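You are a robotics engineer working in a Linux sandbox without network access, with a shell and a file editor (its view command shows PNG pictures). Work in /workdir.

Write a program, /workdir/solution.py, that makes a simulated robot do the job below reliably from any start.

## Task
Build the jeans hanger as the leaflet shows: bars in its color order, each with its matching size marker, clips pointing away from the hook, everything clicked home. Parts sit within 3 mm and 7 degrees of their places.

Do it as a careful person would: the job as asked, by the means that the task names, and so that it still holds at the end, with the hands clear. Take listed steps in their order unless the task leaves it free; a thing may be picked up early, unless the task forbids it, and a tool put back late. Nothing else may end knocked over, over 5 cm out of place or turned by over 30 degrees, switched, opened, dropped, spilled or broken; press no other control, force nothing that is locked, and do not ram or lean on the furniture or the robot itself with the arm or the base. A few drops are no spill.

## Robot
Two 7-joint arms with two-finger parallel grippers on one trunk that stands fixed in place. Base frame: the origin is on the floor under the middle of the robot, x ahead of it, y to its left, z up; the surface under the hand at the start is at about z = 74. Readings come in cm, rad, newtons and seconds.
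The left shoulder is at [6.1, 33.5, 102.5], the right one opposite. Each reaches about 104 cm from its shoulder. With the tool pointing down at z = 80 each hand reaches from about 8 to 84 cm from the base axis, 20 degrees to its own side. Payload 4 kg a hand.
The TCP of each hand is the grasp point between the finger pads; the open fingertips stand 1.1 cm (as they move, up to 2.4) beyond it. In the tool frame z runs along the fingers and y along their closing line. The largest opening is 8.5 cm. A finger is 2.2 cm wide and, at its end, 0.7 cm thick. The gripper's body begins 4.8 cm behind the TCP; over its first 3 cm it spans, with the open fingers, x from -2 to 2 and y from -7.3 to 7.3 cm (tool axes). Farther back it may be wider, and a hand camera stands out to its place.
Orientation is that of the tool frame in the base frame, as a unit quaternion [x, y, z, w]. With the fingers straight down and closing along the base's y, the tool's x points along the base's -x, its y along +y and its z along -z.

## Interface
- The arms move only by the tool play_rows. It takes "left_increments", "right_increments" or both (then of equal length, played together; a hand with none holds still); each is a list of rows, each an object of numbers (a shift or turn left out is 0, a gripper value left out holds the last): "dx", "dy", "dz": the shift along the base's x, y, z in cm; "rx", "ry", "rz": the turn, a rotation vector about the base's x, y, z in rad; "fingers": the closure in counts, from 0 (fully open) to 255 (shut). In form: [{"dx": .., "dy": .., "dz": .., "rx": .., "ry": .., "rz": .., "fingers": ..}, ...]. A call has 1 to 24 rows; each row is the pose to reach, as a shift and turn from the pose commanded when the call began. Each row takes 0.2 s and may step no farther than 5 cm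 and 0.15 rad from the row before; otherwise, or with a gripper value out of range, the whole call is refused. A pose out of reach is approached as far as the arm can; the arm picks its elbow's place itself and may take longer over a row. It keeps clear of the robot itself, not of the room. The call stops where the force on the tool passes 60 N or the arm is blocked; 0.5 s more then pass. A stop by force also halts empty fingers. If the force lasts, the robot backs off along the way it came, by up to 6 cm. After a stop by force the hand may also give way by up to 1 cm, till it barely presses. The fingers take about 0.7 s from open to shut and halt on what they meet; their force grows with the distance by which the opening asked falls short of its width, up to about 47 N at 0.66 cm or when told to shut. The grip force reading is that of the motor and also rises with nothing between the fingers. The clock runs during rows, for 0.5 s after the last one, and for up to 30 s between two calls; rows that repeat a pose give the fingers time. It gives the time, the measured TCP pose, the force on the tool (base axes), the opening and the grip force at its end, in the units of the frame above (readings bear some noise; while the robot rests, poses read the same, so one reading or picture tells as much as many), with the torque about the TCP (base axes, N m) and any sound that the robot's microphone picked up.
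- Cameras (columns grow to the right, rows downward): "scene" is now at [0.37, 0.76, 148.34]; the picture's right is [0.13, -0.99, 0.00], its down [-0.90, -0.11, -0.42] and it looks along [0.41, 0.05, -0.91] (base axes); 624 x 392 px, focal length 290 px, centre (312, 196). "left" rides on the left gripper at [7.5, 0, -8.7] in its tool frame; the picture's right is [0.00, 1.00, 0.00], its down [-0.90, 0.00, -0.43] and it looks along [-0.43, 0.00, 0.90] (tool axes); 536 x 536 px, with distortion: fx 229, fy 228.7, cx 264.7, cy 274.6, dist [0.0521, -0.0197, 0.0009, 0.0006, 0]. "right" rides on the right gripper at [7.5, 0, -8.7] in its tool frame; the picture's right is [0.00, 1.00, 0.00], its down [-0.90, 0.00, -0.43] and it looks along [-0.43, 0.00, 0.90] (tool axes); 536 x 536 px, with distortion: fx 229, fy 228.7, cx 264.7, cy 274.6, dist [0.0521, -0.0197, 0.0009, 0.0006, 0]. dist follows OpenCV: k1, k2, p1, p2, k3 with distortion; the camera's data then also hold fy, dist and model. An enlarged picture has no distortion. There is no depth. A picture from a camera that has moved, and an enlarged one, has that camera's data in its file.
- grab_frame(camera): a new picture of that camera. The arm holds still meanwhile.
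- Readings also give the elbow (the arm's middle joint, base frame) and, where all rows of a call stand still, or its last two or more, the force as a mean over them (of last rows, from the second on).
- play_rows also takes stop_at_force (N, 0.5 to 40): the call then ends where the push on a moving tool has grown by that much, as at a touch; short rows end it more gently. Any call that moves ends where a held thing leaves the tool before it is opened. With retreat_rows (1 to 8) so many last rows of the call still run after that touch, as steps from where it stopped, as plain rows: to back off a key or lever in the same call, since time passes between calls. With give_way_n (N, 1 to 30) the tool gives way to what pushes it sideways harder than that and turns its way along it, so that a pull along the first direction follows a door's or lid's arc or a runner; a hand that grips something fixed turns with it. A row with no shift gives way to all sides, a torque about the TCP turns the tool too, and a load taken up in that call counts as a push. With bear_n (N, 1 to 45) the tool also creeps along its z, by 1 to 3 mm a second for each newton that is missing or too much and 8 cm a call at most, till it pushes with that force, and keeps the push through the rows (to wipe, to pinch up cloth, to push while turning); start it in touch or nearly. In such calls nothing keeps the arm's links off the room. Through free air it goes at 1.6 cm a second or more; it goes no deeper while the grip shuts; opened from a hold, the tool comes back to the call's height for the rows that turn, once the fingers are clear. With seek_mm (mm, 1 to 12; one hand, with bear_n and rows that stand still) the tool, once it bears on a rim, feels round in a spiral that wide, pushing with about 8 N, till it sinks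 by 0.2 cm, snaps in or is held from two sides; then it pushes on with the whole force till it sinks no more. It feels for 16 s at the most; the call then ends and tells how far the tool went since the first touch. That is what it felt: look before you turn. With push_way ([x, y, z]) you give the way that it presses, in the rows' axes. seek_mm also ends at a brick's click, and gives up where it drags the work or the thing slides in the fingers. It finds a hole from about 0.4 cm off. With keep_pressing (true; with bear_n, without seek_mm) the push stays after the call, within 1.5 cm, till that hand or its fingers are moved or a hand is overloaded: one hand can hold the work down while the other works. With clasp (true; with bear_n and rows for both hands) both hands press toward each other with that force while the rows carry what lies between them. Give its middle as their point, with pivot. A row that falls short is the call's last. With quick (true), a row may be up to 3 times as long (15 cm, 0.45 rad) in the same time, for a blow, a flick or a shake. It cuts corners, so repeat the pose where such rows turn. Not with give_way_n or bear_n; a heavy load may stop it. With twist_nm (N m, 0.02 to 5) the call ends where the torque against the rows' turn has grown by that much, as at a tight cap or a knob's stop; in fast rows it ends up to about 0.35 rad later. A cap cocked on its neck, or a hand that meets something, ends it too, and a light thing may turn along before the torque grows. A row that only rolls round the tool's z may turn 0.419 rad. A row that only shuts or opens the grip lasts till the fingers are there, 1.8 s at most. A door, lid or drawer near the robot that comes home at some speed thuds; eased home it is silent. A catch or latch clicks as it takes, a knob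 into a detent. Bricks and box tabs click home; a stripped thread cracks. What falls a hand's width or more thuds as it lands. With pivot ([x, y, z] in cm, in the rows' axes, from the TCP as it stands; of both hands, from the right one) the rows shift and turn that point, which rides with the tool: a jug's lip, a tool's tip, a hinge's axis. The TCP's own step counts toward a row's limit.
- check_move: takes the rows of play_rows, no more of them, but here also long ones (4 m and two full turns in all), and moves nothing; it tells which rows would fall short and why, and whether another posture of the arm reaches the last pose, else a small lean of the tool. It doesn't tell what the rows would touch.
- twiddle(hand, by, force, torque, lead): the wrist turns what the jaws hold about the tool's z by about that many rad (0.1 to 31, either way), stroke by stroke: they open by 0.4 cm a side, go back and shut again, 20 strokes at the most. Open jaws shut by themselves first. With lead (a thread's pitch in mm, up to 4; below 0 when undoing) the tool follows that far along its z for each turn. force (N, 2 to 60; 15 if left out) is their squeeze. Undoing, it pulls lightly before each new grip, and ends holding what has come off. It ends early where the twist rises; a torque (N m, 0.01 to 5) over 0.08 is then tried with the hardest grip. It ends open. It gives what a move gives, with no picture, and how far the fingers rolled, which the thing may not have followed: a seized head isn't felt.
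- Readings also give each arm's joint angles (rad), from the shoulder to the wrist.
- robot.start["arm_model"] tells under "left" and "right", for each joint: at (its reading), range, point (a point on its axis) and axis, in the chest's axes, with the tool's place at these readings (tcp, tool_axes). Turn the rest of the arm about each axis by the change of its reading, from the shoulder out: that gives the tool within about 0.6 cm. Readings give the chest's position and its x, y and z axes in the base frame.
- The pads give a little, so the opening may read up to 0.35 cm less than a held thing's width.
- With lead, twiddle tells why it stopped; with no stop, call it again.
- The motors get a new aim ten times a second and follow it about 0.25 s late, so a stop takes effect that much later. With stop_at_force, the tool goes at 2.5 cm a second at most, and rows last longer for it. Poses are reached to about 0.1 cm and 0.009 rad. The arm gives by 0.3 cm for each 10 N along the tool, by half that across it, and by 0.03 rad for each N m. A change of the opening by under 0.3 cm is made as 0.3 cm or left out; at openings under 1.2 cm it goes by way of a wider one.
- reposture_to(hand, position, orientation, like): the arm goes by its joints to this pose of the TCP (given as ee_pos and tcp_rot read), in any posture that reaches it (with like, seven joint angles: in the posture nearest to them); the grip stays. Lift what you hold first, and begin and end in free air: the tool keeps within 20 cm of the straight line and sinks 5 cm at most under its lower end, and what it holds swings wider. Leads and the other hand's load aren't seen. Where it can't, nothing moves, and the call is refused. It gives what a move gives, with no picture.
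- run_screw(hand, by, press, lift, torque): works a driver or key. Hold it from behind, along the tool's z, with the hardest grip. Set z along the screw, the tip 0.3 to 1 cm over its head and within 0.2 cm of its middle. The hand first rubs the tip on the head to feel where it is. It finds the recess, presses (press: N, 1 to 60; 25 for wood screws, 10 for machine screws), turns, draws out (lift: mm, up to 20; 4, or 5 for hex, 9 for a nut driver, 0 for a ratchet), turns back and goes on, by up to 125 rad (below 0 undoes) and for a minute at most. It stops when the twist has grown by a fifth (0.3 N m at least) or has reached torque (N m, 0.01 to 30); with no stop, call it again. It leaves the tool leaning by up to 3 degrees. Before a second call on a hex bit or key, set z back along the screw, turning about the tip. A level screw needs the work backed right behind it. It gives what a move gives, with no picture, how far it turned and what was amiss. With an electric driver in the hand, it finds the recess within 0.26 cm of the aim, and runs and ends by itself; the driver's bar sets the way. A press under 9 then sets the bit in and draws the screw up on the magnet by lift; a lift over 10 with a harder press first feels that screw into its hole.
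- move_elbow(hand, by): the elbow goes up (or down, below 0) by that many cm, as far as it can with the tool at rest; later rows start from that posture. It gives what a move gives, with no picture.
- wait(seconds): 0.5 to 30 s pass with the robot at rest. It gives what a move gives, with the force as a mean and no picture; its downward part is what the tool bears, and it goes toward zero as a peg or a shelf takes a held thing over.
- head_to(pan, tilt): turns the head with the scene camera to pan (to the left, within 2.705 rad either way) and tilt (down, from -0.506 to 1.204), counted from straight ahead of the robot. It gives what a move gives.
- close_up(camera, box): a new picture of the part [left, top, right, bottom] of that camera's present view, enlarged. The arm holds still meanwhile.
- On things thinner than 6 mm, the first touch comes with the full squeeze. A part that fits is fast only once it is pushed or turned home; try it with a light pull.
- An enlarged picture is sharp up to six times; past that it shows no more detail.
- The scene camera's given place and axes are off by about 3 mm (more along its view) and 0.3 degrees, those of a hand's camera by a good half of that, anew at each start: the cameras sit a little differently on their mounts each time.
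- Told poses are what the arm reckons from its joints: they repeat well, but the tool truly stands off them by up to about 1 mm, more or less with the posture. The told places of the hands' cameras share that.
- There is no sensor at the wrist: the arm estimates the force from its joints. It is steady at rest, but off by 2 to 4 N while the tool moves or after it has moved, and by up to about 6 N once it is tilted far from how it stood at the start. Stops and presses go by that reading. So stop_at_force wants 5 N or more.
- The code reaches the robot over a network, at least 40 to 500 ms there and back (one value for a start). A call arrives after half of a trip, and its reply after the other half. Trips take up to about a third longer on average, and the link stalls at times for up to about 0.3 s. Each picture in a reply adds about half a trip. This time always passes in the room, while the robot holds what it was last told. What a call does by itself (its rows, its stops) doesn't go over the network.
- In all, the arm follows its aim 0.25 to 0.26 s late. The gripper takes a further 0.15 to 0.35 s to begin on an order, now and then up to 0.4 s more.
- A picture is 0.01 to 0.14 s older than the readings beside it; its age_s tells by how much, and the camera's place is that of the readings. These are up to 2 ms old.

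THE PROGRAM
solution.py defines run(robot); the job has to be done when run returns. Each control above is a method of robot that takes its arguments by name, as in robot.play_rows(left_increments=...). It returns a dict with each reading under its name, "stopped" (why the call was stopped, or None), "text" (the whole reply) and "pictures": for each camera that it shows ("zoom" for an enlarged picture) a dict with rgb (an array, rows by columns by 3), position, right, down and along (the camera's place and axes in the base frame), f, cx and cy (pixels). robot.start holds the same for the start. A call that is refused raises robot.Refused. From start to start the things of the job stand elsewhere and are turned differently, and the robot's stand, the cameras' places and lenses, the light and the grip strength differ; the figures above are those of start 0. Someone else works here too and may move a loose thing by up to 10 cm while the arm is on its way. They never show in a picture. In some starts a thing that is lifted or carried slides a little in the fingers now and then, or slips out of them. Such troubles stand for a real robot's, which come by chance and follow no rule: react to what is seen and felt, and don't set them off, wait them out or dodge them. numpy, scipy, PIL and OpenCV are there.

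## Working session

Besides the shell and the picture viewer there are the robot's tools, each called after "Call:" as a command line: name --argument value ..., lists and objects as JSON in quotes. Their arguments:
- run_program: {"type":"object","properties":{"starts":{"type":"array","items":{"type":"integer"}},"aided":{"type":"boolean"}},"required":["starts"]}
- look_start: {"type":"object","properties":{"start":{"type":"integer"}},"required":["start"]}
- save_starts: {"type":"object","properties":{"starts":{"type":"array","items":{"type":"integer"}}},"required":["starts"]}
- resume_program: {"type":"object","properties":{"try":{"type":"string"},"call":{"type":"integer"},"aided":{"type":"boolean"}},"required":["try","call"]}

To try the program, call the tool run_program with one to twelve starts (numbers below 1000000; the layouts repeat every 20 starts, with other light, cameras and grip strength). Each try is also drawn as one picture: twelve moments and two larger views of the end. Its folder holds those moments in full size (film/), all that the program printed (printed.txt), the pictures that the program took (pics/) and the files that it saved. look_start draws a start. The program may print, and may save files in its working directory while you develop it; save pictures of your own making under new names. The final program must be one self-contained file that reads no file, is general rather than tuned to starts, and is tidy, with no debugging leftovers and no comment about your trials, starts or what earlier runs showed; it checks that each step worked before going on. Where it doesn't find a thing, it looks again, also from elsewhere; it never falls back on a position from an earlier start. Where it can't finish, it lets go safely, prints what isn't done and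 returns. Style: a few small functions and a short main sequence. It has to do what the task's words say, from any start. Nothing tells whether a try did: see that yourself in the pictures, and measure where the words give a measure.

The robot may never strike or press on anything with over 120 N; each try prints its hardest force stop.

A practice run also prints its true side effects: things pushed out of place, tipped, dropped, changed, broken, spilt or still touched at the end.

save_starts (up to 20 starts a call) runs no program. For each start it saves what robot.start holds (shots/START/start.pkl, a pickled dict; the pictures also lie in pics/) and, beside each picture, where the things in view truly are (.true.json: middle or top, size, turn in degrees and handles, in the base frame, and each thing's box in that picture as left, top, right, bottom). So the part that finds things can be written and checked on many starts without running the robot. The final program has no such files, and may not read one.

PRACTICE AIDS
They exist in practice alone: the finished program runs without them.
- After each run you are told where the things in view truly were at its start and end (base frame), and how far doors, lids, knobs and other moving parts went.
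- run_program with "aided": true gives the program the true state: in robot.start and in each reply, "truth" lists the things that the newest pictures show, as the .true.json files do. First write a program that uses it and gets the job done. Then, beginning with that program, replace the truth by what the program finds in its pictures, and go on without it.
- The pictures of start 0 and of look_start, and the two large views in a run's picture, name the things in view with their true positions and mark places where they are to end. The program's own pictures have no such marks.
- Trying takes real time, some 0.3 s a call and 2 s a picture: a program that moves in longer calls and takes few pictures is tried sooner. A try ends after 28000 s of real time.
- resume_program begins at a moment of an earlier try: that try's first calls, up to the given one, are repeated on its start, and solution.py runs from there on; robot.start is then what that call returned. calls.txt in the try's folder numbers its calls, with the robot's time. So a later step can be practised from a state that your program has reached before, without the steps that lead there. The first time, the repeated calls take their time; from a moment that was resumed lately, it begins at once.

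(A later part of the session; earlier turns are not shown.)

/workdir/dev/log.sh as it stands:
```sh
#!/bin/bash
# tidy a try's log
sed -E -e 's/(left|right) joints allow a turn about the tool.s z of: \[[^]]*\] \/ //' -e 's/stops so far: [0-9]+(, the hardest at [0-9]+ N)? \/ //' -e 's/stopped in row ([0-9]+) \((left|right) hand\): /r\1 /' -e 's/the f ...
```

Call:
run_program --starts '[0,1,2,3,4,5,9,10,11,14,18,19]' --aided true

```text
start 0: the program ran to its end; ended at 74 s after 34 calls; force stops 0; side effects: none; picture: runs/016_start0/film.png
truly, at the start (base frame, cm): hanger frame middle [45.1, 4.4, 75.4], turned -90.0 degrees; hanger hook middle [34.5, 26.1, 75.7], turned -90.0 degrees; pink hanger bar middle [45.1, 39.5, 75.3], turned -90.0 degrees; teal hanger bar middle [45.1, 48.5, 75.3], turned -90.0 degrees; yellow hanger bar middle [45.1, 35.0, 75.3], turned -90.0 degrees; purple hanger bar middle [45.1, 44.0, 75.3], turned -90.0 degrees; hanger clip middle [38.8, -21.4, 75.8], turned -84.0 degrees; hanger clip middle [44.7, -21.4, 75.8], turned -98.0 degrees; hanger clip middle [53.0, -18.0, 75.6], turned -13.0 degrees; hanger clip middle [63.7, -24.9, 75.3], turned 38.0 degrees; hanger clip middle [38.4, -30.4, 75.8], turned -98.0 degrees; hanger clip middle [47.6, -29.7, 75.6], turned 92.0 degrees; hanger clip middle [51.1, -37.6, 75.0], turned 153.0 degrees; hanger clip middle [59.9, -31.7, 75.6], turned 3.0 degrees; pink size marker middle [30.2, -17.4, 75.7], turned -37.0 degrees; teal size marker middle [34.4, -37.6, 75.0], turned -18.0 degrees
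truly, at the end (base frame, cm): hanger frame middle [45.1, 4.4, 75.4], turned -90.0 degrees; hanger hook middle [34.5, 26.1, 75.7], turned -90.0 degrees; pink hanger bar middle [45.1, 39.5, 75.3], turned -90.0 degrees; teal hanger bar middle [45.1, 48.5, 75.3], turned -90.0 degrees; yellow hanger bar middle [45.1, 35.0, 75.3], turned -90.0 degrees; purple hanger bar middle [45.1, 44.0, 75.3], turned -90.0 degrees; hanger clip middle [38.8, -21.4, 75.8], turned -84.0 degrees; hanger clip middle [44.7, -21.4, 75.8], turned -98.0 degrees; hanger clip middle [53.0, -18.0, 75.6], turned -13.0 degrees; hanger clip middle [63.7, -24.9, 75.3], turned 38.0 degrees; hanger clip middle [38.4, -30.4, 75.8], turned -98.0 degrees; hanger clip middle [47.6, -29.7, 75.6], turned 92.0 degrees; hanger clip middle [51.1, -37.6, 75.0], turned 153.0 degrees; hanger clip middle [59.9, -31.7, 75.6], turned 3.0 degrees; pink size marker middle [30.2, -17.4, 75.7], turned -37.0 degrees; teal size marker middle [34.4, -37.6, 75.0], turned -18.0 degrees
[33] Not finished: the right arm was stopped on its way. Not fitted: any part.
[34] Traceback (most recent call last):
  File "solution.py", line 1548, in run
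    _run(Spy(robot))
    ~~~~^^^^^^^^^^^^
  File "solution.py", line 1398, in run
    park(bench)
    ~~~~^^^^^^^
  File "solution.py", line 1058, in park
    steer(bench, arm, tool_pose((22, arm.sign * 66, TABLE + 26), arm.sign * 0.75 * np.pi))
    ~~~~~^^^^^^^^^^^^^^^^^^^^^^^^^^^^^^^^^^^^^^^^^^^^^^^^^^^^^^^^^^^^^^^^^^^^^^^^^^^^^^^^^
  File "solution.py", line 1045, in steer
    raise Trouble(f"the {arm.side} arm was stopped on its way")
<run_path>.Trouble: the right arm was stopped on its way

[34] real 132 s cpu 15

start 1: the program ran to its end; ended at 980 s after 676 calls; force stops 0; side effects: none; picture: runs/016_start1/film.png
truly, at the start (base frame, cm): hanger frame middle [50.5, 4.8, 75.4], turned -90.0 degrees; hanger hook middle [40.1, 26.6, 75.7], turned -90.0 degrees; pink hanger bar middle [50.8, 39.9, 75.3], turned -90.0 degrees; teal hanger bar middle [50.9, 48.9, 75.3], turned -90.0 degrees; yellow hanger bar middle [50.8, 35.4, 75.3], turned -90.0 degrees; purple hanger bar middle [50.8, 44.4, 75.3], turned -90.0 degrees; hanger clip middle [42.8, -19.9, 75.6], turned 102.0 degrees; hanger clip middle [49.9, -21.0, 75.8], turned -98.0 degrees; hanger clip middle [55.1, -23.0, 75.6], turned 96.0 degrees; hanger clip middle [61.6, -19.7, 75.6], turned 31.0 degrees; hanger clip middle [43.6, -29.9, 75.8], turned -98.0 degrees; hanger clip middle [49.2, -30.5, 75.6], turned 81.0 degrees; hanger clip middle [54.0, -36.9, 75.4], turned -70.0 degrees; hanger clip middle [63.0, -32.9, 75.6], turned 109.0 degrees; pink size marker middle [32.6, -21.6, 75.4], turned 115.0 degrees; teal size marker middle [44.3, -36.4, 75.4], turned -121.0 degrees
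truly, at the end (base frame, cm): hanger frame middle [50.6, 4.4, 75.4], turned -90.0 degrees; hanger hook middle [50.7, 23.7, 76.2], turned -91.0 degrees; pink hanger bar middle [50.7, 11.5, 76.1], turned -90.0 degrees; teal hanger bar middle [50.6, 4.0, 76.1], turned -90.0 degrees; yellow hanger bar middle [50.6, -3.5, 76.1], turned -90.0 degrees; purple hanger bar middle [50.5, -11.0, 76.1], turned -90.0 degrees; hanger clip middle [42.0, -12.6, 76.2], turned -90.0 degrees; hanger clip middle [42.2, 9.9, 76.2], turned -90.0 degrees; hanger clip middle [42.0, -5.1, 76.2], turned -91.0 degrees; hanger clip middle [59.1, 2.3, 76.2], turned -90.0 degrees; hanger clip middle [42.1, 2.4, 76.2], turned -91.0 degrees; hanger clip middle [59.2, 9.8, 76.2], turned -91.0 degrees; hanger clip middle [59.0, -12.7, 76.2], turned -90.0 degrees; hanger clip middle [59.0, -5.2, 76.2], turned -91.0 degrees; pink size marker middle [50.7, 11.5, 76.1], turned -91.0 degrees; teal size marker middle [50.6, 4.0, 76.1], turned -91.0 degrees
[68] Looking again: the fingers missed the black hook.
[674] The hanger is built.
[676] real 1584 s cpu 140

start 2: the program ran to its end; ended at 1270 s after 832 calls; force stops 0; side effects: none; picture: runs/016_start2/film.png
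truly, at the start (base frame, cm): hanger frame middle [55.1, -0.6, 75.4], turned -90.0 degrees; hanger hook middle [44.5, 21.1, 75.7], turned -90.0 degrees; pink hanger bar middle [55.1, 34.5, 75.3], turned -90.0 degrees; teal hanger bar middle [61.0, 42.7, 75.3], turned 86.0 degrees; yellow hanger bar middle [55.1, 30.0, 75.3], turned -90.0 degrees; purple hanger bar middle [55.1, 39.0, 75.3], turned -90.0 degrees; hanger clip middle [47.9, -21.3, 75.6], turned 0.0 degrees; hanger clip middle [54.7, -26.4, 75.8], turned -98.0 degrees; hanger clip middle [61.3, -26.4, 75.8], turned -87.0 degrees; hanger clip middle [76.3, -28.5, 75.0], turned 123.0 degrees; hanger clip middle [50.1, -36.1, 75.6], turned 111.0 degrees; hanger clip middle [55.6, -37.1, 75.6], turned -75.0 degrees; hanger clip middle [61.4, -35.4, 75.8], turned -84.0 degrees; hanger clip middle [72.9, -35.3, 75.4], turned -29.0 degrees; pink size marker middle [42.1, -28.8, 75.7], turned -90.0 degrees; teal size marker middle [43.8, -38.1, 75.7], turned -18.0 degrees
truly, at the end (base frame, cm): hanger frame middle [55.4, -1.0, 75.4], turned -89.0 degrees; hanger hook middle [54.9, 18.3, 76.2], turned -89.0 degrees; pink hanger bar middle [55.3, 6.1, 76.1], turned -89.0 degrees; teal hanger bar middle [55.4, -1.4, 76.1], turned 91.0 degrees; yellow hanger bar middle [55.5, -8.9, 76.1], turned -89.0 degrees; purple hanger bar middle [55.6, -16.4, 76.1], turned 91.0 degrees; hanger clip middle [47.1, -18.2, 76.2], turned -89.0 degrees; hanger clip middle [47.0, -10.7, 76.2], turned -89.0 degrees; hanger clip middle [46.8, 4.3, 76.2], turned -89.0 degrees; hanger clip middle [64.0, -10.5, 76.2], turned -89.0 degrees; hanger clip middle [63.8, 4.5, 76.2], turned -89.0 degrees; hanger clip middle [63.9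, -3.0, 76.2], turned -89.0 degrees; hanger clip middle [46.9, -3.2, 76.2], turned -89.0 degrees; hanger clip middle [64.1, -18.0, 76.2], turned -89.0 degrees; pink size marker middle [55.3, 6.1, 76.1], turned -89.0 degrees; teal size marker middle [55.4, -1.4, 76.1], turned -89.0 degrees
[69] Looking again: the black hook slipped out of the fingers.
[573] Looking again: the black clip isn't where it was.
[592] Looking again: the fingers missed the black clip.
[612] Looking again: the fingers missed the black clip.
[632] Looking again: the fingers missed the black clip.
[652] Looking again: the fingers missed the black clip.
[831] The hanger is built.
[832] real 1869 s cpu 229

start 3: the program ran to its end; ended at 956 s after 493 calls; force stops 0; side effects: none; picture: runs/016_start3/film.png
truly, at the start (base frame, cm): hanger frame middle [40.2, 9.2, 75.4], turned -91.0 degrees; hanger hook middle [29.9, 31.0, 75.7], turned -91.0 degrees; pink hanger bar middle [40.7, 44.3, 75.3], turned -91.0 degrees; teal hanger bar middle [40.8, 53.3, 75.3], turned -91.0 degrees; yellow hanger bar middle [40.6, 39.8, 75.3], turned -91.0 degrees; purple hanger bar middle [40.7, 48.8, 75.3], turned -91.0 degrees; hanger clip middle [32.2, -15.1, 75.6], turned -19.0 degrees; hanger clip middle [39.5, -16.5, 75.8], turned -99.0 degrees; hanger clip middle [45.5, -12.3, 75.6], turned 173.0 degrees; hanger clip middle [54.0, -19.8, 75.6], turned 166.0 degrees; hanger clip middle [28.3, -25.8, 75.6], turned -158.0 degrees; hanger clip middle [22.1, -26.5, 75.3], turned 93.0 degrees; hanger clip middle [46.4, -32.0, 75.5], turned 33.0 degrees; hanger clip middle [53.4, -28.0, 75.6], turned -63.0 degrees; pink size marker middle [26.1, -15.1, 75.7], turned -178.0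 degrees; teal size marker middle [41.5, -24.0, 75.7], turned 151.0 degrees
truly, at the end (base frame, cm): hanger frame middle [39.9, 9.1, 75.4], turned -91.0 degrees; hanger hook middle [40.1, 28.4, 76.2], turned -91.0 degrees; pink hanger bar middle [40.0, 16.2, 76.1], turned -91.0 degrees; teal hanger bar middle [39.9, 8.7, 76.1], turned -91.0 degrees; yellow hanger bar middle [39.7, 1.2, 76.1], turned -91.0 degrees; purple hanger bar middle [39.5, -6.3, 76.1], turned -91.0 degrees; hanger clip middle [33.5, -19.6, 75.8], turned -30.0 degrees; hanger clip middle [31.5, 14.7, 76.2], turned -91.0 degrees; hanger clip middle [31.2, -0.3, 76.2], turned -91.0 degrees; hanger clip middle [54.0, -19.8, 75.6], turned 166.0 degrees; hanger clip middle [31.0, -7.8, 76.2], turned -92.0 degrees; hanger clip middle [31.3, 7.2, 76.2], turned -91.0 degrees; hanger clip middle [46.4, -32.0, 75.5], turned 33.0 degrees; hanger clip middle [53.5, -28.0, 75.6], turned -63.0 degrees; pink size marker middle [26.2, -15.1, 75.7], turned -178.0 degrees; teal size marker middle [41.6, -24.0, 75.7], turned 151.0 degrees
[122] Looking again: the pink bar slipped out of the fingers.
[469] Looking again: the left arm was stopped on its way.
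[470] Looking again: the left arm was stopped on its way.
[471] Looking again: the left arm was stopped on its way.
[472] Looking again: the left arm was stopped on its way.
[473] Looking again: the left arm was stopped on its way.
[474] Looking again: the left arm was stopped on its way.
[475] Looking again: the left arm was stopped on its way.
[476] Looking again: the left arm was stopped on its way.
[477] Looking again: the left arm was stopped on its way.
[478] Looking again: the left arm was stopped on its way.
[479] Looking again: the left arm was stopped on its way.
[480] Looking again: the left arm was stopped on its way.
[481] Looking again: the left arm was stopped on its way.
[482] Looking again: the left arm was stopped on its way.
[483] Looking again: the left arm was stopped on its way.
[484] Looking again: the left arm was stopped on its way.
[485] Looking again: the left arm was stopped on its way.
[486] Looking again: the left arm was stopped on its way.
[487] Looking again: the left arm was stopped on its way.
[488] Looking again: the left arm was stopped on its way.
[489] Looking again: the left arm was stopped on its way.
[490] Looking again: the left arm was stopped on its way.
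[491] Looking again: the left arm was stopped on its way.
[492] Looking again: the left arm was stopped on its way.
[492] Not finished: a clip couldn't be fitted. Not fitted: black clip, black clip, black clip, black clip, pink marker, teal marker, yellow marker, purple marker.
[493] Traceback (most recent call last):
  File "solution.py", line 1548, in run
    _run(Spy(robot))
    ~~~~^^^^^^^^^^^^
  File "solution.py", line 1398, in run
    park(bench)
    ~~~~^^^^^^^
  File "solution.py", line 1058, in park
    steer(bench, arm, tool_pose((22, arm.sign * 66, TABLE + 26), arm.sign * 0.75 * np.pi))
    ~~~~~^^^^^^^^^^^^^^^^^^^^^^^^^^^^^^^^^^^^^^^^^^^^^^^^^^^^^^^^^^^^^^^^^^^^^^^^^^^^^^^^^
  File "solution.py", line 1045, in steer
    raise Trouble(f"the {arm.side} arm was stopped on its way")
<run_path>.Trouble: the left arm was stopped on its way

[493] real 1437 s cpu 201

start 4: the program ran to its end; ended at 913 s after 592 calls; force stops 0; side effects: none; picture: runs/016_start4/film.png
truly, at the start (base frame, cm): hanger frame middle [40.1, -0.6, 75.4], turned -90.0 degrees; hanger hook middle [29.5, 21.1, 75.7], turned -90.0 degrees; pink hanger bar middle [40.1, 34.5, 75.3], turned -90.0 degrees; teal hanger bar middle [44.7, 43.4, 75.3], turned -96.0 degrees; yellow hanger bar middle [34.6, 29.8, 75.3], turned 89.0 degrees; purple hanger bar middle [51.2, 38.6, 75.3], turned -91.0 degrees; hanger clip middle [33.4, -24.9, 75.6], turned -50.0 degrees; hanger clip middle [39.7, -26.4, 75.8], turned -98.0 degrees; hanger clip middle [46.3, -26.4, 75.8], turned -87.0 degrees; hanger clip middle [58.0, -26.0, 75.4], turned -120.0 degrees; hanger clip middle [32.4, -38.7, 75.6], turned -129.0 degrees; hanger clip middle [40.0, -35.4, 75.8],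 turned -87.0 degrees; hanger clip middle [45.9, -33.6, 75.6], turned -24.0 degrees; hanger clip middle [53.6, -35.7, 75.6], turned 154.0 degrees; pink size marker middle [25.9, -28.1, 75.7], turned 101.0 degrees; teal size marker middle [49.8, -42.0, 75.4], turned -114.0 degrees
truly, at the end (base frame, cm): hanger frame middle [40.0, -1.1, 75.4], turned -90.0 degrees; hanger hook middle [39.7, 18.2, 76.2], turned -90.0 degrees; pink hanger bar middle [39.9, 6.1, 76.1], turned -90.0 degrees; teal hanger bar middle [40.0, -1.4, 76.1], turned -90.0 degrees; yellow hanger bar middle [40.0, -8.9, 76.1], turned 90.0 degrees; purple hanger bar middle [40.0, -16.4, 76.1], turned -90.0 degrees; hanger clip middle [31.5, -18.2, 76.2], turned -90.0 degrees; hanger clip middle [31.5, -3.2, 76.2], turned -90.0 degrees; hanger clip middle [31.5, -10.7, 76.2], turned -90.0 degrees; hanger clip middle [48.4, 4.4, 76.2], turned -90.0 degrees; hanger clip middle [48.5, -3.1, 76.2], turned -90.0 degrees; hanger clip middle [31.4, 4.3, 76.2], turned -90.0 degrees; hanger clip middle [48.5, -18.1, 76.2], turned -90.0 degrees; hanger clip middle [48.5, -10.6, 76.2], turned -90.0 degrees; pink size marker middle [39.9, 6.1, 76.1], turned 91.0 degrees; teal size marker middle [49.8, -42.0, 75.4], turned -115.0 degrees
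[530] Looking again: the pink marker isn't where it was.
[568] Looking again: the left arm was stopped on its way.
[569] Looking again: the left arm was stopped on its way.
[570] Looking again: the left arm was stopped on its way.
[571] Looking again: the left arm was stopped on its way.
[572] Looking again: the left arm was stopped on its way.
[573] Looking again: the left arm was stopped on its way.
[574] Looking again: the left arm was stopped on its way.
[575] Looking again: the left arm was stopped on its way.
[576] Looking again: the left arm was stopped on its way.
[577] Looking again: the left arm was stopped on its way.
[578] Looking again: the left arm was stopped on its way.
[579] Looking again: the left arm was stopped on its way.
[580] Looking again: the left arm was stopped on its way.
[581] Looking again: the left arm was stopped on its way.
[582] Looking again: the left arm was stopped on its way.
[583] Looking again: the left arm was stopped on its way.
[584] Looking again: the left arm was stopped on its way.
[585] Looking again: the left arm was stopped on its way.
[586] Looking again: the left arm was stopped on its way.
[587] Looking again: the left arm was stopped on its way.
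[588] Looking again: the left arm was stopped on its way.
[589] Looking again: the left arm was stopped on its way.
[590] Looking again: the left arm was stopped on its way.
[591] Looking again: the left arm was stopped on its way.
[591] Not finished: a marker couldn't be fitted. Not fitted: teal marker, yellow marker, purple marker.
[592] Traceback (most recent call last):
  File "solution.py", line 1548, in run
    _run(Spy(robot))
    ~~~~^^^^^^^^^^^^
  File "solution.py", line 1398, in run
    park(bench)
    ~~~~^^^^^^^
  File "solution.py", line 1058, in park
    steer(bench, arm, tool_pose((22, arm.sign * 66, TABLE + 26), arm.sign * 0.75 * np.pi))
    ~~~~~^^^^^^^^^^^^^^^^^^^^^^^^^^^^^^^^^^^^^^^^^^^^^^^^^^^^^^^^^^^^^^^^^^^^^^^^^^^^^^^^^
  File "solution.py", line 1045, in steer
    raise Trouble(f"the {arm.side} arm was stopped on its way")
<run_path>.Trouble: the left arm was stopped on its way

[592] real 1399 s cpu 110

start 5: the program ran to its end; ended at 1532 s after 975 calls; force stops 0; side effects: none; picture: runs/016_start5/film.png
truly, at the start (base frame, cm): hanger frame middle [45.5, 4.5, 75.4], turned -90.0 degrees; hanger hook middle [35.1, 26.3, 75.7], turned -90.0 degrees; pink hanger bar middle [45.8, 39.6, 75.3], turned -90.0 degrees; teal hanger bar middle [45.9, 48.6, 75.3], turned -90.0 degrees; yellow hanger bar middle [45.8, 35.1, 75.3], turned -90.0 degrees; purple hanger bar middle [45.8, 44.1, 75.3], turned -90.0 degrees; hanger clip middle [38.9, -19.5, 75.6], turned 25.0 degrees; hanger clip middle [47.0, -25.4, 75.6], turned -101.0 degrees; hanger clip middle [46.6, -18.7, 75.6], turned 14.0 degrees; hanger clip middle [58.9, -21.8, 75.6], turned 77.0 degrees; hanger clip middle [38.5, -30.2, 75.8], turned -98.0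 degrees; hanger clip middle [45.3, -32.7, 75.6], turned -101.0 degrees; hanger clip middle [63.1, -31.7, 75.4], turned -74.0 degrees; hanger clip middle [57.4, -30.3, 75.8], turned -98.0 degrees; pink size marker middle [26.7, -22.5, 75.1], turned -9.0 degrees; teal size marker middle [27.7, -29.5, 75.4], turned 11.0 degrees
truly, at the end (base frame, cm): hanger frame middle [45.3, 5.5, 75.4], turned -94.0 degrees; hanger hook middle [46.4, 24.8, 76.2], turned -94.0 degrees; pink hanger bar middle [45.8, 12.6, 76.1], turned -94.0 degrees; teal hanger bar middle [45.3, 5.1, 76.1], turned -94.0 degrees; yellow hanger bar middle [44.8, -2.3, 76.1], turned -94.0 degrees; purple hanger bar middle [44.4, -9.8, 76.1], turned -94.0 degrees; hanger clip middle [54.1, 10.4, 76.2], turned -94.0 degrees; hanger clip middle [53.2, -4.6, 76.2], turned -94.0 degrees; hanger clip middle [35.8, -11.0, 76.2], turned -94.0 degrees; hanger clip middle [36.2, -3.5, 76.2], turned -93.0 degrees; hanger clip middle [37.2, 11.5, 76.2], turned -94.0 degrees; hanger clip middle [53.7, 2.9, 76.2], turned -94.0 degrees; hanger clip middle [52.7, -12.1, 76.2], turned -93.0 degrees; hanger clip middle [36.7, 4.0, 76.2], turned -94.0 degrees; pink size marker middle [45.8, 12.6, 76.1], turned 85.0 degrees; teal size marker middle [45.3, 5.1, 76.1], turned 86.0 degrees
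[696] Looking again: the purple marker doesn't find its seat.
[748] Looking again: the frame isn't where it was.
[821] Looking again: the purple marker doesn't find its seat.
[855] Looking again: the frame isn't where it was.
[948] Looking again: the purple marker doesn't click.
[960] Looking again: no purple marker can be taken.
[961] Looking again: the right arm was stopped on its way.
[962] Looking again: the right arm was stopped on its way.
[963] Looking again: the right arm was stopped on its way.
[964] Looking again: the right arm was stopped on its way.
[965] Looking again: the right arm was stopped on its way.
[966] Looking again: the right arm was stopped on its way.
[967] Looking again: the right arm was stopped on its way.
[968] Looking again: the right arm was stopped on its way.
[969] Looking again: the right arm was stopped on its way.
[970] Looking again: the right arm was stopped on its way.
[971] Looking again: the right arm was stopped on its way.
[972] Looking again: the right arm was stopped on its way.
[973] Looking again: the right arm was stopped on its way.
[974] Looking again: the right arm was stopped on its way.
[974] Not finished: a marker couldn't be fitted. Not fitted: purple marker.
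[975] Traceback (most recent call last):
  File "solution.py", line 1548, in run
    _run(Spy(robot))
    ~~~~^^^^^^^^^^^^
  File "solution.py", line 1398, in run
    park(bench)
    ~~~~^^^^^^^
  File "solution.py", line 1058, in park
    steer(bench, arm, tool_pose((22, arm.sign * 66, TABLE + 26), arm.sign * 0.75 * np.pi))
    ~~~~~^^^^^^^^^^^^^^^^^^^^^^^^^^^^^^^^^^^^^^^^^^^^^^^^^^^^^^^^^^^^^^^^^^^^^^^^^^^^^^^^^
  File "solution.py", line 1045, in steer
    raise Trouble(f"the {arm.side} arm was stopped on its way")
<run_path>.Trouble: the right arm was stopped on its way

[975] real 2407 s cpu 162

start 9: the program ran to its end; ended at 850 s after 610 calls; force stops 0; side effects: none; picture: runs/016_start9/film.png
truly, at the start (base frame, cm): hanger frame middle [45.1, -0.6, 75.4], turned -90.0 degrees; hanger hook middle [34.5, 24.1, 75.7], turned -4.0 degrees; pink hanger bar middle [45.1, 34.5, 75.3], turned -90.0 degrees; teal hanger bar middle [45.1, 43.5, 75.3], turned -90.0 degrees; yellow hanger bar middle [45.1, 30.0, 75.3], turned -90.0 degrees; purple hanger bar middle [45.1, 39.0, 75.3], turned -90.0 degrees; hanger clip middle [38.1, -32.8, 75.6], turned -15.0 degrees; hanger clip middle [44.7, -26.4, 75.8], turned -98.0 degrees; hanger clip middle [51.3, -26.4, 75.8], turned -87.0 degrees; hanger clip middle [58.7, -21.8, 75.6], turned 13.0 degrees; hanger clip middle [58.8, -33.1, 75.6], turned 22.0 degrees; hanger clip middle [38.8, -38.2, 75.6], turned 163.0 degrees; hanger clip middle [51.4, -35.4, 75.8], turned -84.0 degrees; hanger clip middle [57.2, -39.7, 75.6], turned 25.0 degrees; pink size marker middle [39.4, -23.8, 75.7], turned -133.0 degrees; teal size marker middle [45.9, -35.3, 75.7], turned -146.0 degrees
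truly, at the end (base frame, cm): hanger frame middle [44.9, -1.1, 75.4], turned -90.0 degrees; hanger hook middle [44.9, 18.3, 76.2], turned -90.0 degrees; pink hanger bar middle [45.0, 6.1, 76.1], turned -90.0 degrees; teal hanger bar middle [44.9, -1.4, 76.1], turned -90.0 degrees; yellow hanger bar middle [44.9, -8.9, 76.1], turned -90.0 degrees; purple hanger bar middle [44.9, -16.4, 76.1], turned -90.0 degrees; hanger clip middle [53.4, -3.1, 76.2], turned -90.0 degrees; hanger clip middle [36.4, -10.6, 76.2], turned -90.0 degrees; hanger clip middle [36.5, 4.4, 76.2], turned -90.0 degrees; hanger clip middle [53.5, 4.4, 76.2], turned -90.0 degrees; hanger clip middle [53.4, -10.6, 76.2], turned -90.0 degrees; hanger clip middle [36.4, -18.1, 76.2], turned -90.0 degrees; hanger clip middle [36.4, -3.1, 76.2], turned -90.0 degrees; hanger clip middle [53.4, -18.1, 76.2], turned -90.0 degrees; pink size marker middle [45.0, 6.1, 76.1], turned -90.0 degrees; teal size marker middle [44.9, -1.4, 76.1], turned -90.0 degrees
[609] The hanger is built.
[610] real 1356 s cpu 108

start 10: the program ran to its end; ended at 2342 s after 1562 calls; force stops 0; side effects: none; picture: runs/016_start10/film.png
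truly, at the start (base frame, cm): hanger frame middle [50.1, 9.4, 75.4], turned -90.0 degrees; hanger hook middle [39.4, 31.1, 75.7], turned -90.0 degrees; pink hanger bar middle [50.1, 44.5, 75.3], turned -90.0 degrees; teal hanger bar middle [50.1, 53.5, 75.3], turned -90.0 degrees; yellow hanger bar middle [50.1, 40.0, 75.3], turned -90.0 degrees; purple hanger bar middle [50.1, 49.0, 75.3], turned -90.0 degrees; hanger clip middle [68.7, -13.4, 75.3], turned 54.0 degrees; hanger clip middle [50.4, -18.0, 75.6], turned -10.0 degrees; hanger clip middle [56.3, -16.4, 75.8], turned -87.0 degrees; hanger clip middle [60.7, -15.6, 75.6], turned -78.0 degrees; hanger clip middle [44.3, -25.3, 75.6], turned 88.0 degrees; hanger clip middle [50.0, -25.4, 75.8], turned -87.0 degrees; hanger clip middle [56.4, -25.4, 75.8], turned -84.0 degrees; hanger clip middle [63.3, -30.2, 75.6], turned -47.0 degrees; pink size marker middle [42.5, -18.5, 75.7], turned 69.0 degrees; teal size marker middle [34.1, -28.7, 75.7], turned -42.0 degrees
truly, at the end (base frame, cm): hanger frame middle [52.8, 11.1, 75.4], turned -85.0 degrees; hanger hook middle [51.0, 30.3, 76.2], turned -85.0 degrees; pink hanger bar middle [52.2, 18.2, 76.1], turned -85.0 degrees; teal hanger bar middle [52.9, 10.7, 76.1], turned -85.0 degrees; yellow hanger bar middle [53.5, 3.2, 76.1], turned -85.0 degrees; purple hanger bar middle [54.1, -4.1, 76.0], turned -74.0 degrees; hanger clip middle [69.2, -13.2, 75.3], turned 61.0 degrees; hanger clip middle [51.2, -17.6, 75.6], turned -10.0 degrees; hanger clip middle [57.0, -16.0, 75.8], turned -87.0 degrees; hanger clip middle [61.5, -15.2, 75.6], turned -77.0 degrees; hanger clip middle [45.0, -25.0, 75.6], turned 88.0 degrees; hanger clip middle [50.8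, -25.0, 75.8], turned -87.0 degrees; hanger clip middle [57.2, -25.0, 75.8], turned -84.0 degrees; hanger clip middle [64.1, -29.8, 75.6], turned -47.0 degrees; pink size marker middle [43.3, -18.2, 75.7], turned 69.0 degrees; teal size marker middle [34.9, -28.4, 75.7], turned -42.0 degrees
[188] Looking again: the purple bar slipped out of the fingers.
[252] Looking again: the purple bar doesn't click.
[316] Looking again: the purple bar doesn't click.
[381] Looking again: the purple bar doesn't click.
[444] Looking again: the purple bar doesn't click.
[503] Looking again: the purple bar doesn't click.
[569] Looking again: the purple bar doesn't click.
[627] Looking again: the purple bar doesn't click.
[692] Looking again: the purple bar doesn't click.
[756] Looking again: the purple bar doesn't click.
[821] Looking again: the purple bar doesn't click.
[883] Looking again: the purple bar doesn't click.
[948] Looking again: the purple bar doesn't click.
[1014] Looking again: the purple bar doesn't click.
[1042] Looking again: the fingers missed the purple bar.
[1107] Looking again: the purple bar doesn't click.
[1172] Looking again: the purple bar doesn't click.
[1239] Looking again: the purple bar doesn't click.
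[1302] Looking again: the purple bar doesn't click.
[1365] Looking again: the purple bar doesn't click.
[1428] Looking again: the purple bar doesn't click.
[1494] Looking again: the purple bar doesn't click.
[1560] Looking again: the purple bar doesn't click.
[1560] Not finished: a bar couldn't be fitted. Not fitted: purple bar, black clip, black clip, black clip, black clip, black clip, black clip, black clip, black clip, pink marker, teal marker, yellow marker, purple marker.
[1562] real 4280 s cpu 682

start 11: the program ran to its end; ended at 1006 s after 717 calls; force stops 0; side effects: none; picture: runs/016_start11/film.png
truly, at the start (base frame, cm): hanger frame middle [50.1, 9.4, 75.4], turned -90.0 degrees; hanger hook middle [56.3, 32.3, 75.7], turned 172.0 degrees; pink hanger bar middle [45.4, 44.9, 75.3], turned -88.0 degrees; teal hanger bar middle [50.1, 53.5, 75.3], turned -90.0 degrees; yellow hanger bar middle [50.1, 40.0, 75.3], turned -90.0 degrees; purple hanger bar middle [50.1, 49.0, 75.3], turned -90.0 degrees; hanger clip middle [39.4, -17.5, 75.6], turned 61.0 degrees; hanger clip middle [49.5, -12.6, 75.6], turned -39.0 degrees; hanger clip middle [56.3, -16.4, 75.8], turned -87.0 degrees; hanger clip middle [75.0, -21.9, 75.0], turned 101.0 degrees; hanger clip middle [40.1, -24.3, 75.6], turned -179.0 degrees; hanger clip middle [49.6, -30.9, 75.6], turned -57.0 degrees; hanger clip middle [60.3, -28.7, 75.6], turned -113.0 degrees; hanger clip middle [67.4, -30.2, 75.5], turned -10.0 degrees; pink size marker middle [32.3, 6.9, 75.4], turned 164.0 degrees; teal size marker middle [47.9, -23.8, 75.7], turned -130.0 degrees
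truly, at the end (base frame, cm): hanger frame middle [50.0, 9.2, 75.4], turned -90.0 degrees; hanger hook middle [49.9, 28.6, 76.2], turned -90.0 degrees; pink hanger bar middle [50.1, 16.4, 76.1], turned -90.0 degrees; teal hanger bar middle [50.0, 8.9, 76.1], turned -90.0 degrees; yellow hanger bar middle [50.0, 1.4, 76.1], turned -90.0 degrees; purple hanger bar middle [50.0, -6.1, 76.1], turned -90.0 degrees; hanger clip middle [58.6, 14.7, 76.2], turned -90.0 degrees; hanger clip middle [41.5, -7.8, 76.2], turned -90.0 degrees; hanger clip middle [41.6, 14.7, 76.2], turned -90.0 degrees; hanger clip middle [58.5, -0.3, 76.2], turned -90.0 degrees; hanger clip middle [41.5, 7.2, 76.2], turned -90.0 degrees; hanger clip middle [58.5, 7.2, 76.2], turned -90.0 degrees; hanger clip middle [41.5, -0.3, 76.2], turned -90.0 degrees; hanger clip middle [58.5, -7.8, 76.2], turned -90.0 degrees; pink size marker middle [50.1, 16.4, 76.1], turned 90.0 degrees; teal size marker middle [50.0, 8.9, 76.1], turned -90.0 degrees
[715] The hanger is built.
[717] real 1492 s cpu 118

start 14: the program ran to its end; ended at 937 s after 702 calls; force stops 0; side effects: none; picture: runs/016_start14/film.png
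truly, at the start (base frame, cm): hanger frame middle [40.1, 4.4, 75.4], turned -90.0 degrees; hanger hook middle [29.5, 26.1, 75.7], turned -90.0 degrees; pink hanger bar middle [37.3, 38.1, 75.3], turned 90.0 degrees; teal hanger bar middle [40.1, 48.5, 75.3], turned -90.0 degrees; yellow hanger bar middle [40.1, 35.0, 75.3], turned -90.0 degrees; purple hanger bar middle [40.1, 44.0, 75.3], turned -90.0 degrees; hanger clip middle [63.6, -20.7, 75.0], turned 43.0 degrees; hanger clip middle [36.9, -18.2, 75.6], turned -99.0 degrees; hanger clip middle [46.4, -24.1, 75.6], turned -147.0 degrees; hanger clip middle [54.4, -20.1, 75.6], turned -111.0 degrees; hanger clip middle [34.2, -28.2, 75.6], turned -146.0 degrees; hanger clip middle [42.2, -29.7, 75.6], turned 11.0 degrees; hanger clip middle [44.5, -35.7, 75.6], turned -1.0 degrees; hanger clip middle [56.2, -29.9, 75.6], turned -130.0 degrees; pink size marker middle [27.2, -16.7, 75.7], turned -76.0 degrees; teal size marker middle [35.8, -36.6, 75.4], turned 135.0 degrees
truly, at the end (base frame, cm): hanger frame middle [39.9, 4.6, 75.4], turned -90.0 degrees; hanger hook middle [39.7, 23.9, 76.2], turned -90.0 degrees; pink hanger bar middle [39.9, 11.7, 76.1], turned 90.0 degrees; teal hanger bar middle [39.9, 4.2, 76.1], turned -90.0 degrees; yellow hanger bar middle [39.9, -3.3, 76.1], turned -90.0 degrees; purple hanger bar middle [39.8, -10.8, 76.1], turned -90.0 degrees; hanger clip middle [49.8, 36.7, 75.8], turned -180.0 degrees; hanger clip middle [36.9, -18.2, 75.6], turned -99.0 degrees; hanger clip middle [46.5, -24.1, 75.6], turned -147.0 degrees; hanger clip middle [54.4, -20.1, 75.6], turned -111.0 degrees; hanger clip middle [34.3, -28.1, 75.6], turned -146.0 degrees; hanger clip middle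 [42.3, -29.7, 75.6], turned 11.0 degrees; hanger clip middle [31.4, 10.0, 76.2], turned -90.0 degrees; hanger clip middle [56.3, -29.9, 75.6], turned -130.0 degrees; pink size marker middle [27.2, -16.7, 75.7], turned -76.0 degrees; teal size marker middle [35.8, -36.5, 75.4], turned 135.0 degrees
[701] Not finished: a clip couldn't be fitted. Not fitted: black clip, black clip, black clip, black clip, black clip, black clip, black clip, pink marker, teal marker, yellow marker, purple marker.
[702] real 1490 s cpu 141

start 18: the program ran to its end; ended at 1018 s after 605 calls; force stops 0; side effects: none; picture: runs/016_start18/film.png
truly, at the start (base frame, cm): hanger frame middle [45.1, 9.4, 75.4], turned -90.0 degrees; hanger hook middle [34.4, 31.1, 75.7], turned -90.0 degrees; pink hanger bar middle [45.1, 44.5, 75.3], turned -90.0 degrees; teal hanger bar middle [45.1, 53.5, 75.3], turned -90.0 degrees; yellow hanger bar middle [45.1, 40.0, 75.3], turned -90.0 degrees; purple hanger bar middle [45.1, 49.0, 75.3], turned -90.0 degrees; hanger clip middle [38.8, -16.4, 75.8], turned -84.0 degrees; hanger clip middle [44.3, -12.1, 75.6], turned -38.0 degrees; hanger clip middle [51.3, -16.4, 75.8], turned -87.0 degrees; hanger clip middle [64.0, -14.7, 75.0], turned 90.0 degrees; hanger clip middle [35.1, -30.0, 75.6], turned 104.0 degrees; hanger clip middle [45.0, -25.4, 75.8], turned -87.0 degrees; hanger clip middle [54.6, -31.8, 75.5], turned 91.0 degrees; hanger clip middle [62.5, -30.0, 75.5], turned -170.0 degrees; pink size marker middle [32.0, -22.8, 75.7], turned 148.0 degrees; teal size marker middle [49.1, -32.3, 75.4], turned -21.0 degrees
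truly, at the end (base frame, cm): hanger frame middle [45.2, 9.0, 75.4], turned -90.0 degrees; hanger hook middle [45.1, 28.3, 76.2], turned -90.0 degrees; pink hanger bar middle [45.2, 16.2, 76.1], turned -90.0 degrees; teal hanger bar middle [45.2, 8.7, 76.1], turned -90.0 degrees; yellow hanger bar middle [45.1, 1.2, 76.1], turned -90.0 degrees; purple hanger bar middle [45.1, -6.3, 76.1], turned -90.0 degrees; hanger clip middle [36.6, -0.5, 76.2], turned -90.0 degrees; hanger clip middle [36.6, -8.0, 76.2], turned -90.0 degrees; hanger clip middle [36.7, 7.0, 76.2], turned -90.0 degrees; hanger clip middle [53.6, -8.1, 76.2], turned -90.0 degrees; hanger clip middle [53.7, 14.4, 76.2], turned -90.0 degrees; hanger clip middle [36.7, 14.5, 76.2], turned -90.0 degrees; hanger clip middle [53.6, -0.6, 76.2], turned -90.0 degrees; hanger clip middle [53.7, 6.9, 76.2], turned -90.0 degrees; pink size marker middle [45.2, 16.2, 76.1], turned 90.0 degrees; teal size marker middle [45.2, 8.7, 76.1], turned -90.0 degrees
solution.py:1163: UserWarning: Gimbal lock detected. Setting third angle to zero since it is not possible to uniquely determine all angles.
  note('look', part, place, trust, view)
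[603] The hanger is built.
[605] real 1476 s cpu 117

start 19: the program ran to its end; ended at 1116 s after 648 calls; force stops 0; side effects: none; picture: runs/016_start19/film.png
truly, at the start (base frame, cm): hanger frame middle [40.1, 9.3, 75.4], turned -90.0 degrees; hanger hook middle [29.5, 31.1, 75.7], turned -90.0 degrees; pink hanger bar middle [40.1, 44.5, 75.3], turned -90.0 degrees; teal hanger bar middle [40.1, 53.5, 75.3], turned -90.0 degrees; yellow hanger bar middle [40.1, 40.0, 75.3], turned -90.0 degrees; purple hanger bar middle [40.1, 49.0, 75.3], turned -90.0 degrees; hanger clip middle [32.1, -14.1, 75.6], turned -63.0 degrees; hanger clip middle [39.7, -16.4, 75.8], turned -98.0 degrees; hanger clip middle [44.8, -14.5, 75.6], turned 81.0 degrees; hanger clip middle [27.2, -14.0, 75.6], turned 79.0 degrees; hanger clip middle [34.8, -30.4, 75.6], turned 130.0 degrees; hanger clip middle [40.0, -25.4, 75.8], turned -87.0 degrees; hanger clip middle [45.3, -24.2, 75.6], turned -27.0 degrees; hanger clip middle [52.3, -25.4, 75.8], turned -98.0 degrees; pink size marker middle [32.2, -19.8, 75.7], turned 6.0 degrees; teal size marker middle [27.1, -28.4, 75.7], turned -90.0 degrees
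truly, at the end (base frame, cm): hanger frame middle [40.0, 9.2, 75.4], turned -90.0 degrees; hanger hook middle [39.9, 28.6, 76.2], turned -90.0 degrees; pink hanger bar middle [40.0, 16.4, 76.1], turned -90.0 degrees; teal hanger bar middle [40.0, 8.9, 76.1], turned -90.0 degrees; yellow hanger bar middle [40.0, 1.4, 76.1], turned -90.0 degrees; purple hanger bar middle [39.9, -6.1, 76.1], turned -90.0 degrees; hanger clip middle [48.5, -0.3, 76.2], turned -90.0 degrees; hanger clip middle [31.5, 14.7, 76.2], turned -90.0 degrees; hanger clip middle [48.5, 14.7, 76.2], turned -90.0 degrees; hanger clip middle [31.4, -7.8, 76.2], turned -91.0 degrees; hanger clip middle [40.0, -23.3, 75.8], turned 61.0 degrees; hanger clip middle [31.5, 7.2, 76.2], turned -90.0 degrees; hanger clip middle [48.5, 7.2, 76.2], turned -90.0 degrees; hanger clip middle [31.5, -0.3, 76.2], turned -90.0 degrees; pink size marker middle [32.3, -19.8, 75.7], turned 6.0 degrees; teal size marker middle [27.2, -28.4, 75.7], turned -90.0 degrees
[292] Looking again: the black clip isn't where it was.
[598] Looking again: the right arm was stopped on its way.
[636] Looking again: the left arm was stopped on its way.
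[637] Looking again: the left arm was stopped on its way.
[638] Looking again: the left arm was stopped on its way.
[639] Looking again: the left arm was stopped on its way.
[640] Looking again: the left arm was stopped on its way.
[641] Looking again: the left arm was stopped on its way.
[642] Looking again: the left arm was stopped on its way.
[643] Looking again: the left arm was stopped on its way.
[644] Looking again: the left arm was stopped on its way.
[645] Looking again: the left arm was stopped on its way.
[646] Looking again: the left arm was stopped on its way.
[647] Looking again: the left arm was stopped on its way.
[647] Not finished: a clip couldn't be fitted. Not fitted: black clip, pink marker, teal marker, yellow marker, purple marker.
[648] Traceback (most recent call last):
  File "solution.py", line 1548, in run
    _run(Spy(robot))
    ~~~~^^^^^^^^^^^^
  File "solution.py", line 1398, in run
    park(bench)
    ~~~~^^^^^^^
  File "solution.py", line 1058, in park
    steer(bench, arm, tool_pose((22, arm.sign * 66, TABLE + 26), arm.sign * 0.75 * np.pi))
    ~~~~~^^^^^^^^^^^^^^^^^^^^^^^^^^^^^^^^^^^^^^^^^^^^^^^^^^^^^^^^^^^^^^^^^^^^^^^^^^^^^^^^^
  File "solution.py", line 1045, in steer
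    raise Trouble(f"the {arm.side} arm was stopped on its way")
<run_path>.Trouble: the left arm was stopped on its way

[648] real 1609 s cpu 152
```

```bash
cd /workdir; dev/log.sh 016_start0 | tail -22 | head -12 | cut -c1-260; for s in 3:455:470 4:555:569 19:590:600 19:625:637 5:958:962; do IFS=: read n a b <<< $s; echo "--- $n"; dev/log.sh 016_start$n | awk -F'[[ ]' -v a=$a -v b=$b '$2>=a && $2<=b && /^\[/' | cut -c1-260; done; sed -n '30,35p' runs/016_start0/calls.txt
```

```text
[6 11s] frame 0.98 [ 45.17 4.61 74.81 0.24 -0.13 -89.71] err [0.06 0.21 0.21] yaw 0 tilt 0/0
[15 26s] left calibrate 1.0 [-0.05 0.09 -0.5 ]
[18 28s] frame 0.80 [ 45.11 4.34 74.66 -0.02 -0. -89.92] err [ 0.01 -0.06 0.06] yaw 0 tilt 0/0
[28 56s] right calibrate 1.0 [0.04 0.13 0.03]
[31 59s] frame 0.94 [ 45.04 4.41 74.56 -0.04 0.02 -89.89] err [-0.06 0.01 -0.04] yaw 0 tilt 0/0
[33 73s] Not finished: the right arm was stopped on its way. Not fitted: any part.
[34 74s] Traceback (most recent call last):
 File "solution.py", line 1548, in run
 _run(Spy(robot))
 ~~~~^^^^^^^^^^^^
 File "solution.py", line 1398, in run
 park(bench)
--- 3
[455 893s] check_move: left hand would fall short: row 4, 5 (row 4: the arm would meet the robot's body; short by 0.1 cm and 0.122 rad; another posture of the arm reaches the last pose)
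[456 893s] check_move: left hand would fall short: row 5, 6 (row 5: the arm would meet the robot's body; short by 0.2 cm and 0.436 rad; another posture of the arm reaches the last pose)
[457 893s] TAKE black clip left stage cost 1.7 w 5.8 o 7.0 -24 58 [ 32.75 -20.2 77.2 ] [ 34.09 -18.68 77.03]
[469 924s] Looking again: the left arm was stopped on its way.
[470 926s] Looking again: the left arm was stopped on its way.
--- 4
[561 872s] settled 5 [-0.03 -0.11 -0. ] [ 0.01 0. -0.01]
[562 875s] left {'stop_at_force': 6} z 78.19 f 1 gap 2.28 r12 touch
[562 875s] height marker 0.12 off [-0.01 0.02] turn [ 0.25 -0. -0.12] f 1
[564 878s] left {'bear_n': 28, } z 78.05 f 29 gap 2.28 heard: snap
[564 878s] height marker -0.02 off [-0.01 0. ] turn [-0.32 -0.35 -0.11] f 29
[566 882s] SEATED pink marker True
[568 888s] Looking again: the left arm was stopped on its way.
[569 889s] Looking again: the left arm was stopped on its way.
--- 19
[598 1024s] Looking again: the right arm was stopped on its way.
--- 19
[636 1103s] Looking again: the left arm was stopped on its way.
[637 1104s] Looking again: the left arm was stopped on its way.
--- 5
[960 1509s] look purple marker 1.20 [ 43.54 -9.39 74.92 1.94 -17.02 -5.75] 
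[960 1509s] Looking again: no purple marker can be taken.
[961 1518s] Looking again: the right arm was stopped on its way.
[962 1519s] Looking again: the right arm was stopped on its way.
30 59.4 s close_up
31 60.1 s close_up
32 71.3 s play_rows
33 72.6 s play_rows
34 73.8 s play_rows
```

```bash
cd /workdir; ls; ls src dev runs | head -100; wc -l src/*.py dev/*
```

```text
dev
pics
runs
shots
solution.py
src
start0
dev:
build.sh
cache
data.py
debug.py
e1.py
e2.py
e3.py
e4.py
e5.py
e6.py
e7.py
e8.py
e9.py
explib.py
explib2.py
explib3.py
f1.py
f2.py
f3.py
f4.py
f5.py
fitdims.py
log.sh
meas.py
mont.py
t_near.py
t_plan.py
t_stand.py
t_survey.py
topview.py

runs:
002_start1
003_start0
004_start0
005_start0
006_start0
007_start0
008_start0
009_start0
010_start0
010_start14
011_start0
011_start1
012_start10
012_start2
012_start3
012_start4
012_start5
012_start6
012_start7
012_start8
012_start9
013_start11
013_start12
013_start13
013_start14
013_start15
013_start16
013_start17
013_start18
013_start19
014_start0
015_start0
015_start1
015_start7
016_start0
016_start1
016_start10
016_start11
016_start14
016_start18
016_start19
016_start2
016_start3
016_start4
016_start5
016_start9

src:
a_geometry.py
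b_camera.py
c_parts.py
d_arm.py
e_find.py
f_bench.py
g_plan.py
h_move.py
i_build.py
    105 src/a_geometry.py
    190 src/b_camera.py
     84 src/c_parts.py
    195 src/d_arm.py
    130 src/e_find.py
    138 src/f_bench.py
    168 src/g_plan.py
    134 src/h_move.py
    254 src/i_build.py
      4 dev/build.sh
      0 dev/cache
     30 dev/data.py
    153 dev/debug.py
     23 dev/e1.py
     41 dev/e2.py
     22 dev/e3.py
     24 dev/e4.py
     38 dev/e5.py
     40 dev/e6.py
     27 dev/e7.py
     44 dev/e8.py
     18 dev/e9.py
     41 dev/explib.py
     42 dev/explib2.py
     42 dev/explib3.py
     16 dev/f1.py
     46 dev/f2.py
     19 dev/f3.py
     16 dev/f4.py
     36 dev/f5.py
     45 dev/fitdims.py
      3 dev/log.sh
     15 dev/meas.py
     20 dev/mont.py
     14 dev/t_near.py
     34 dev/t_plan.py
      8 dev/t_stand.py
     40 dev/t_survey.py
     12 dev/topview.py
   2311 totalwc: dev/cache: Is a directory
```

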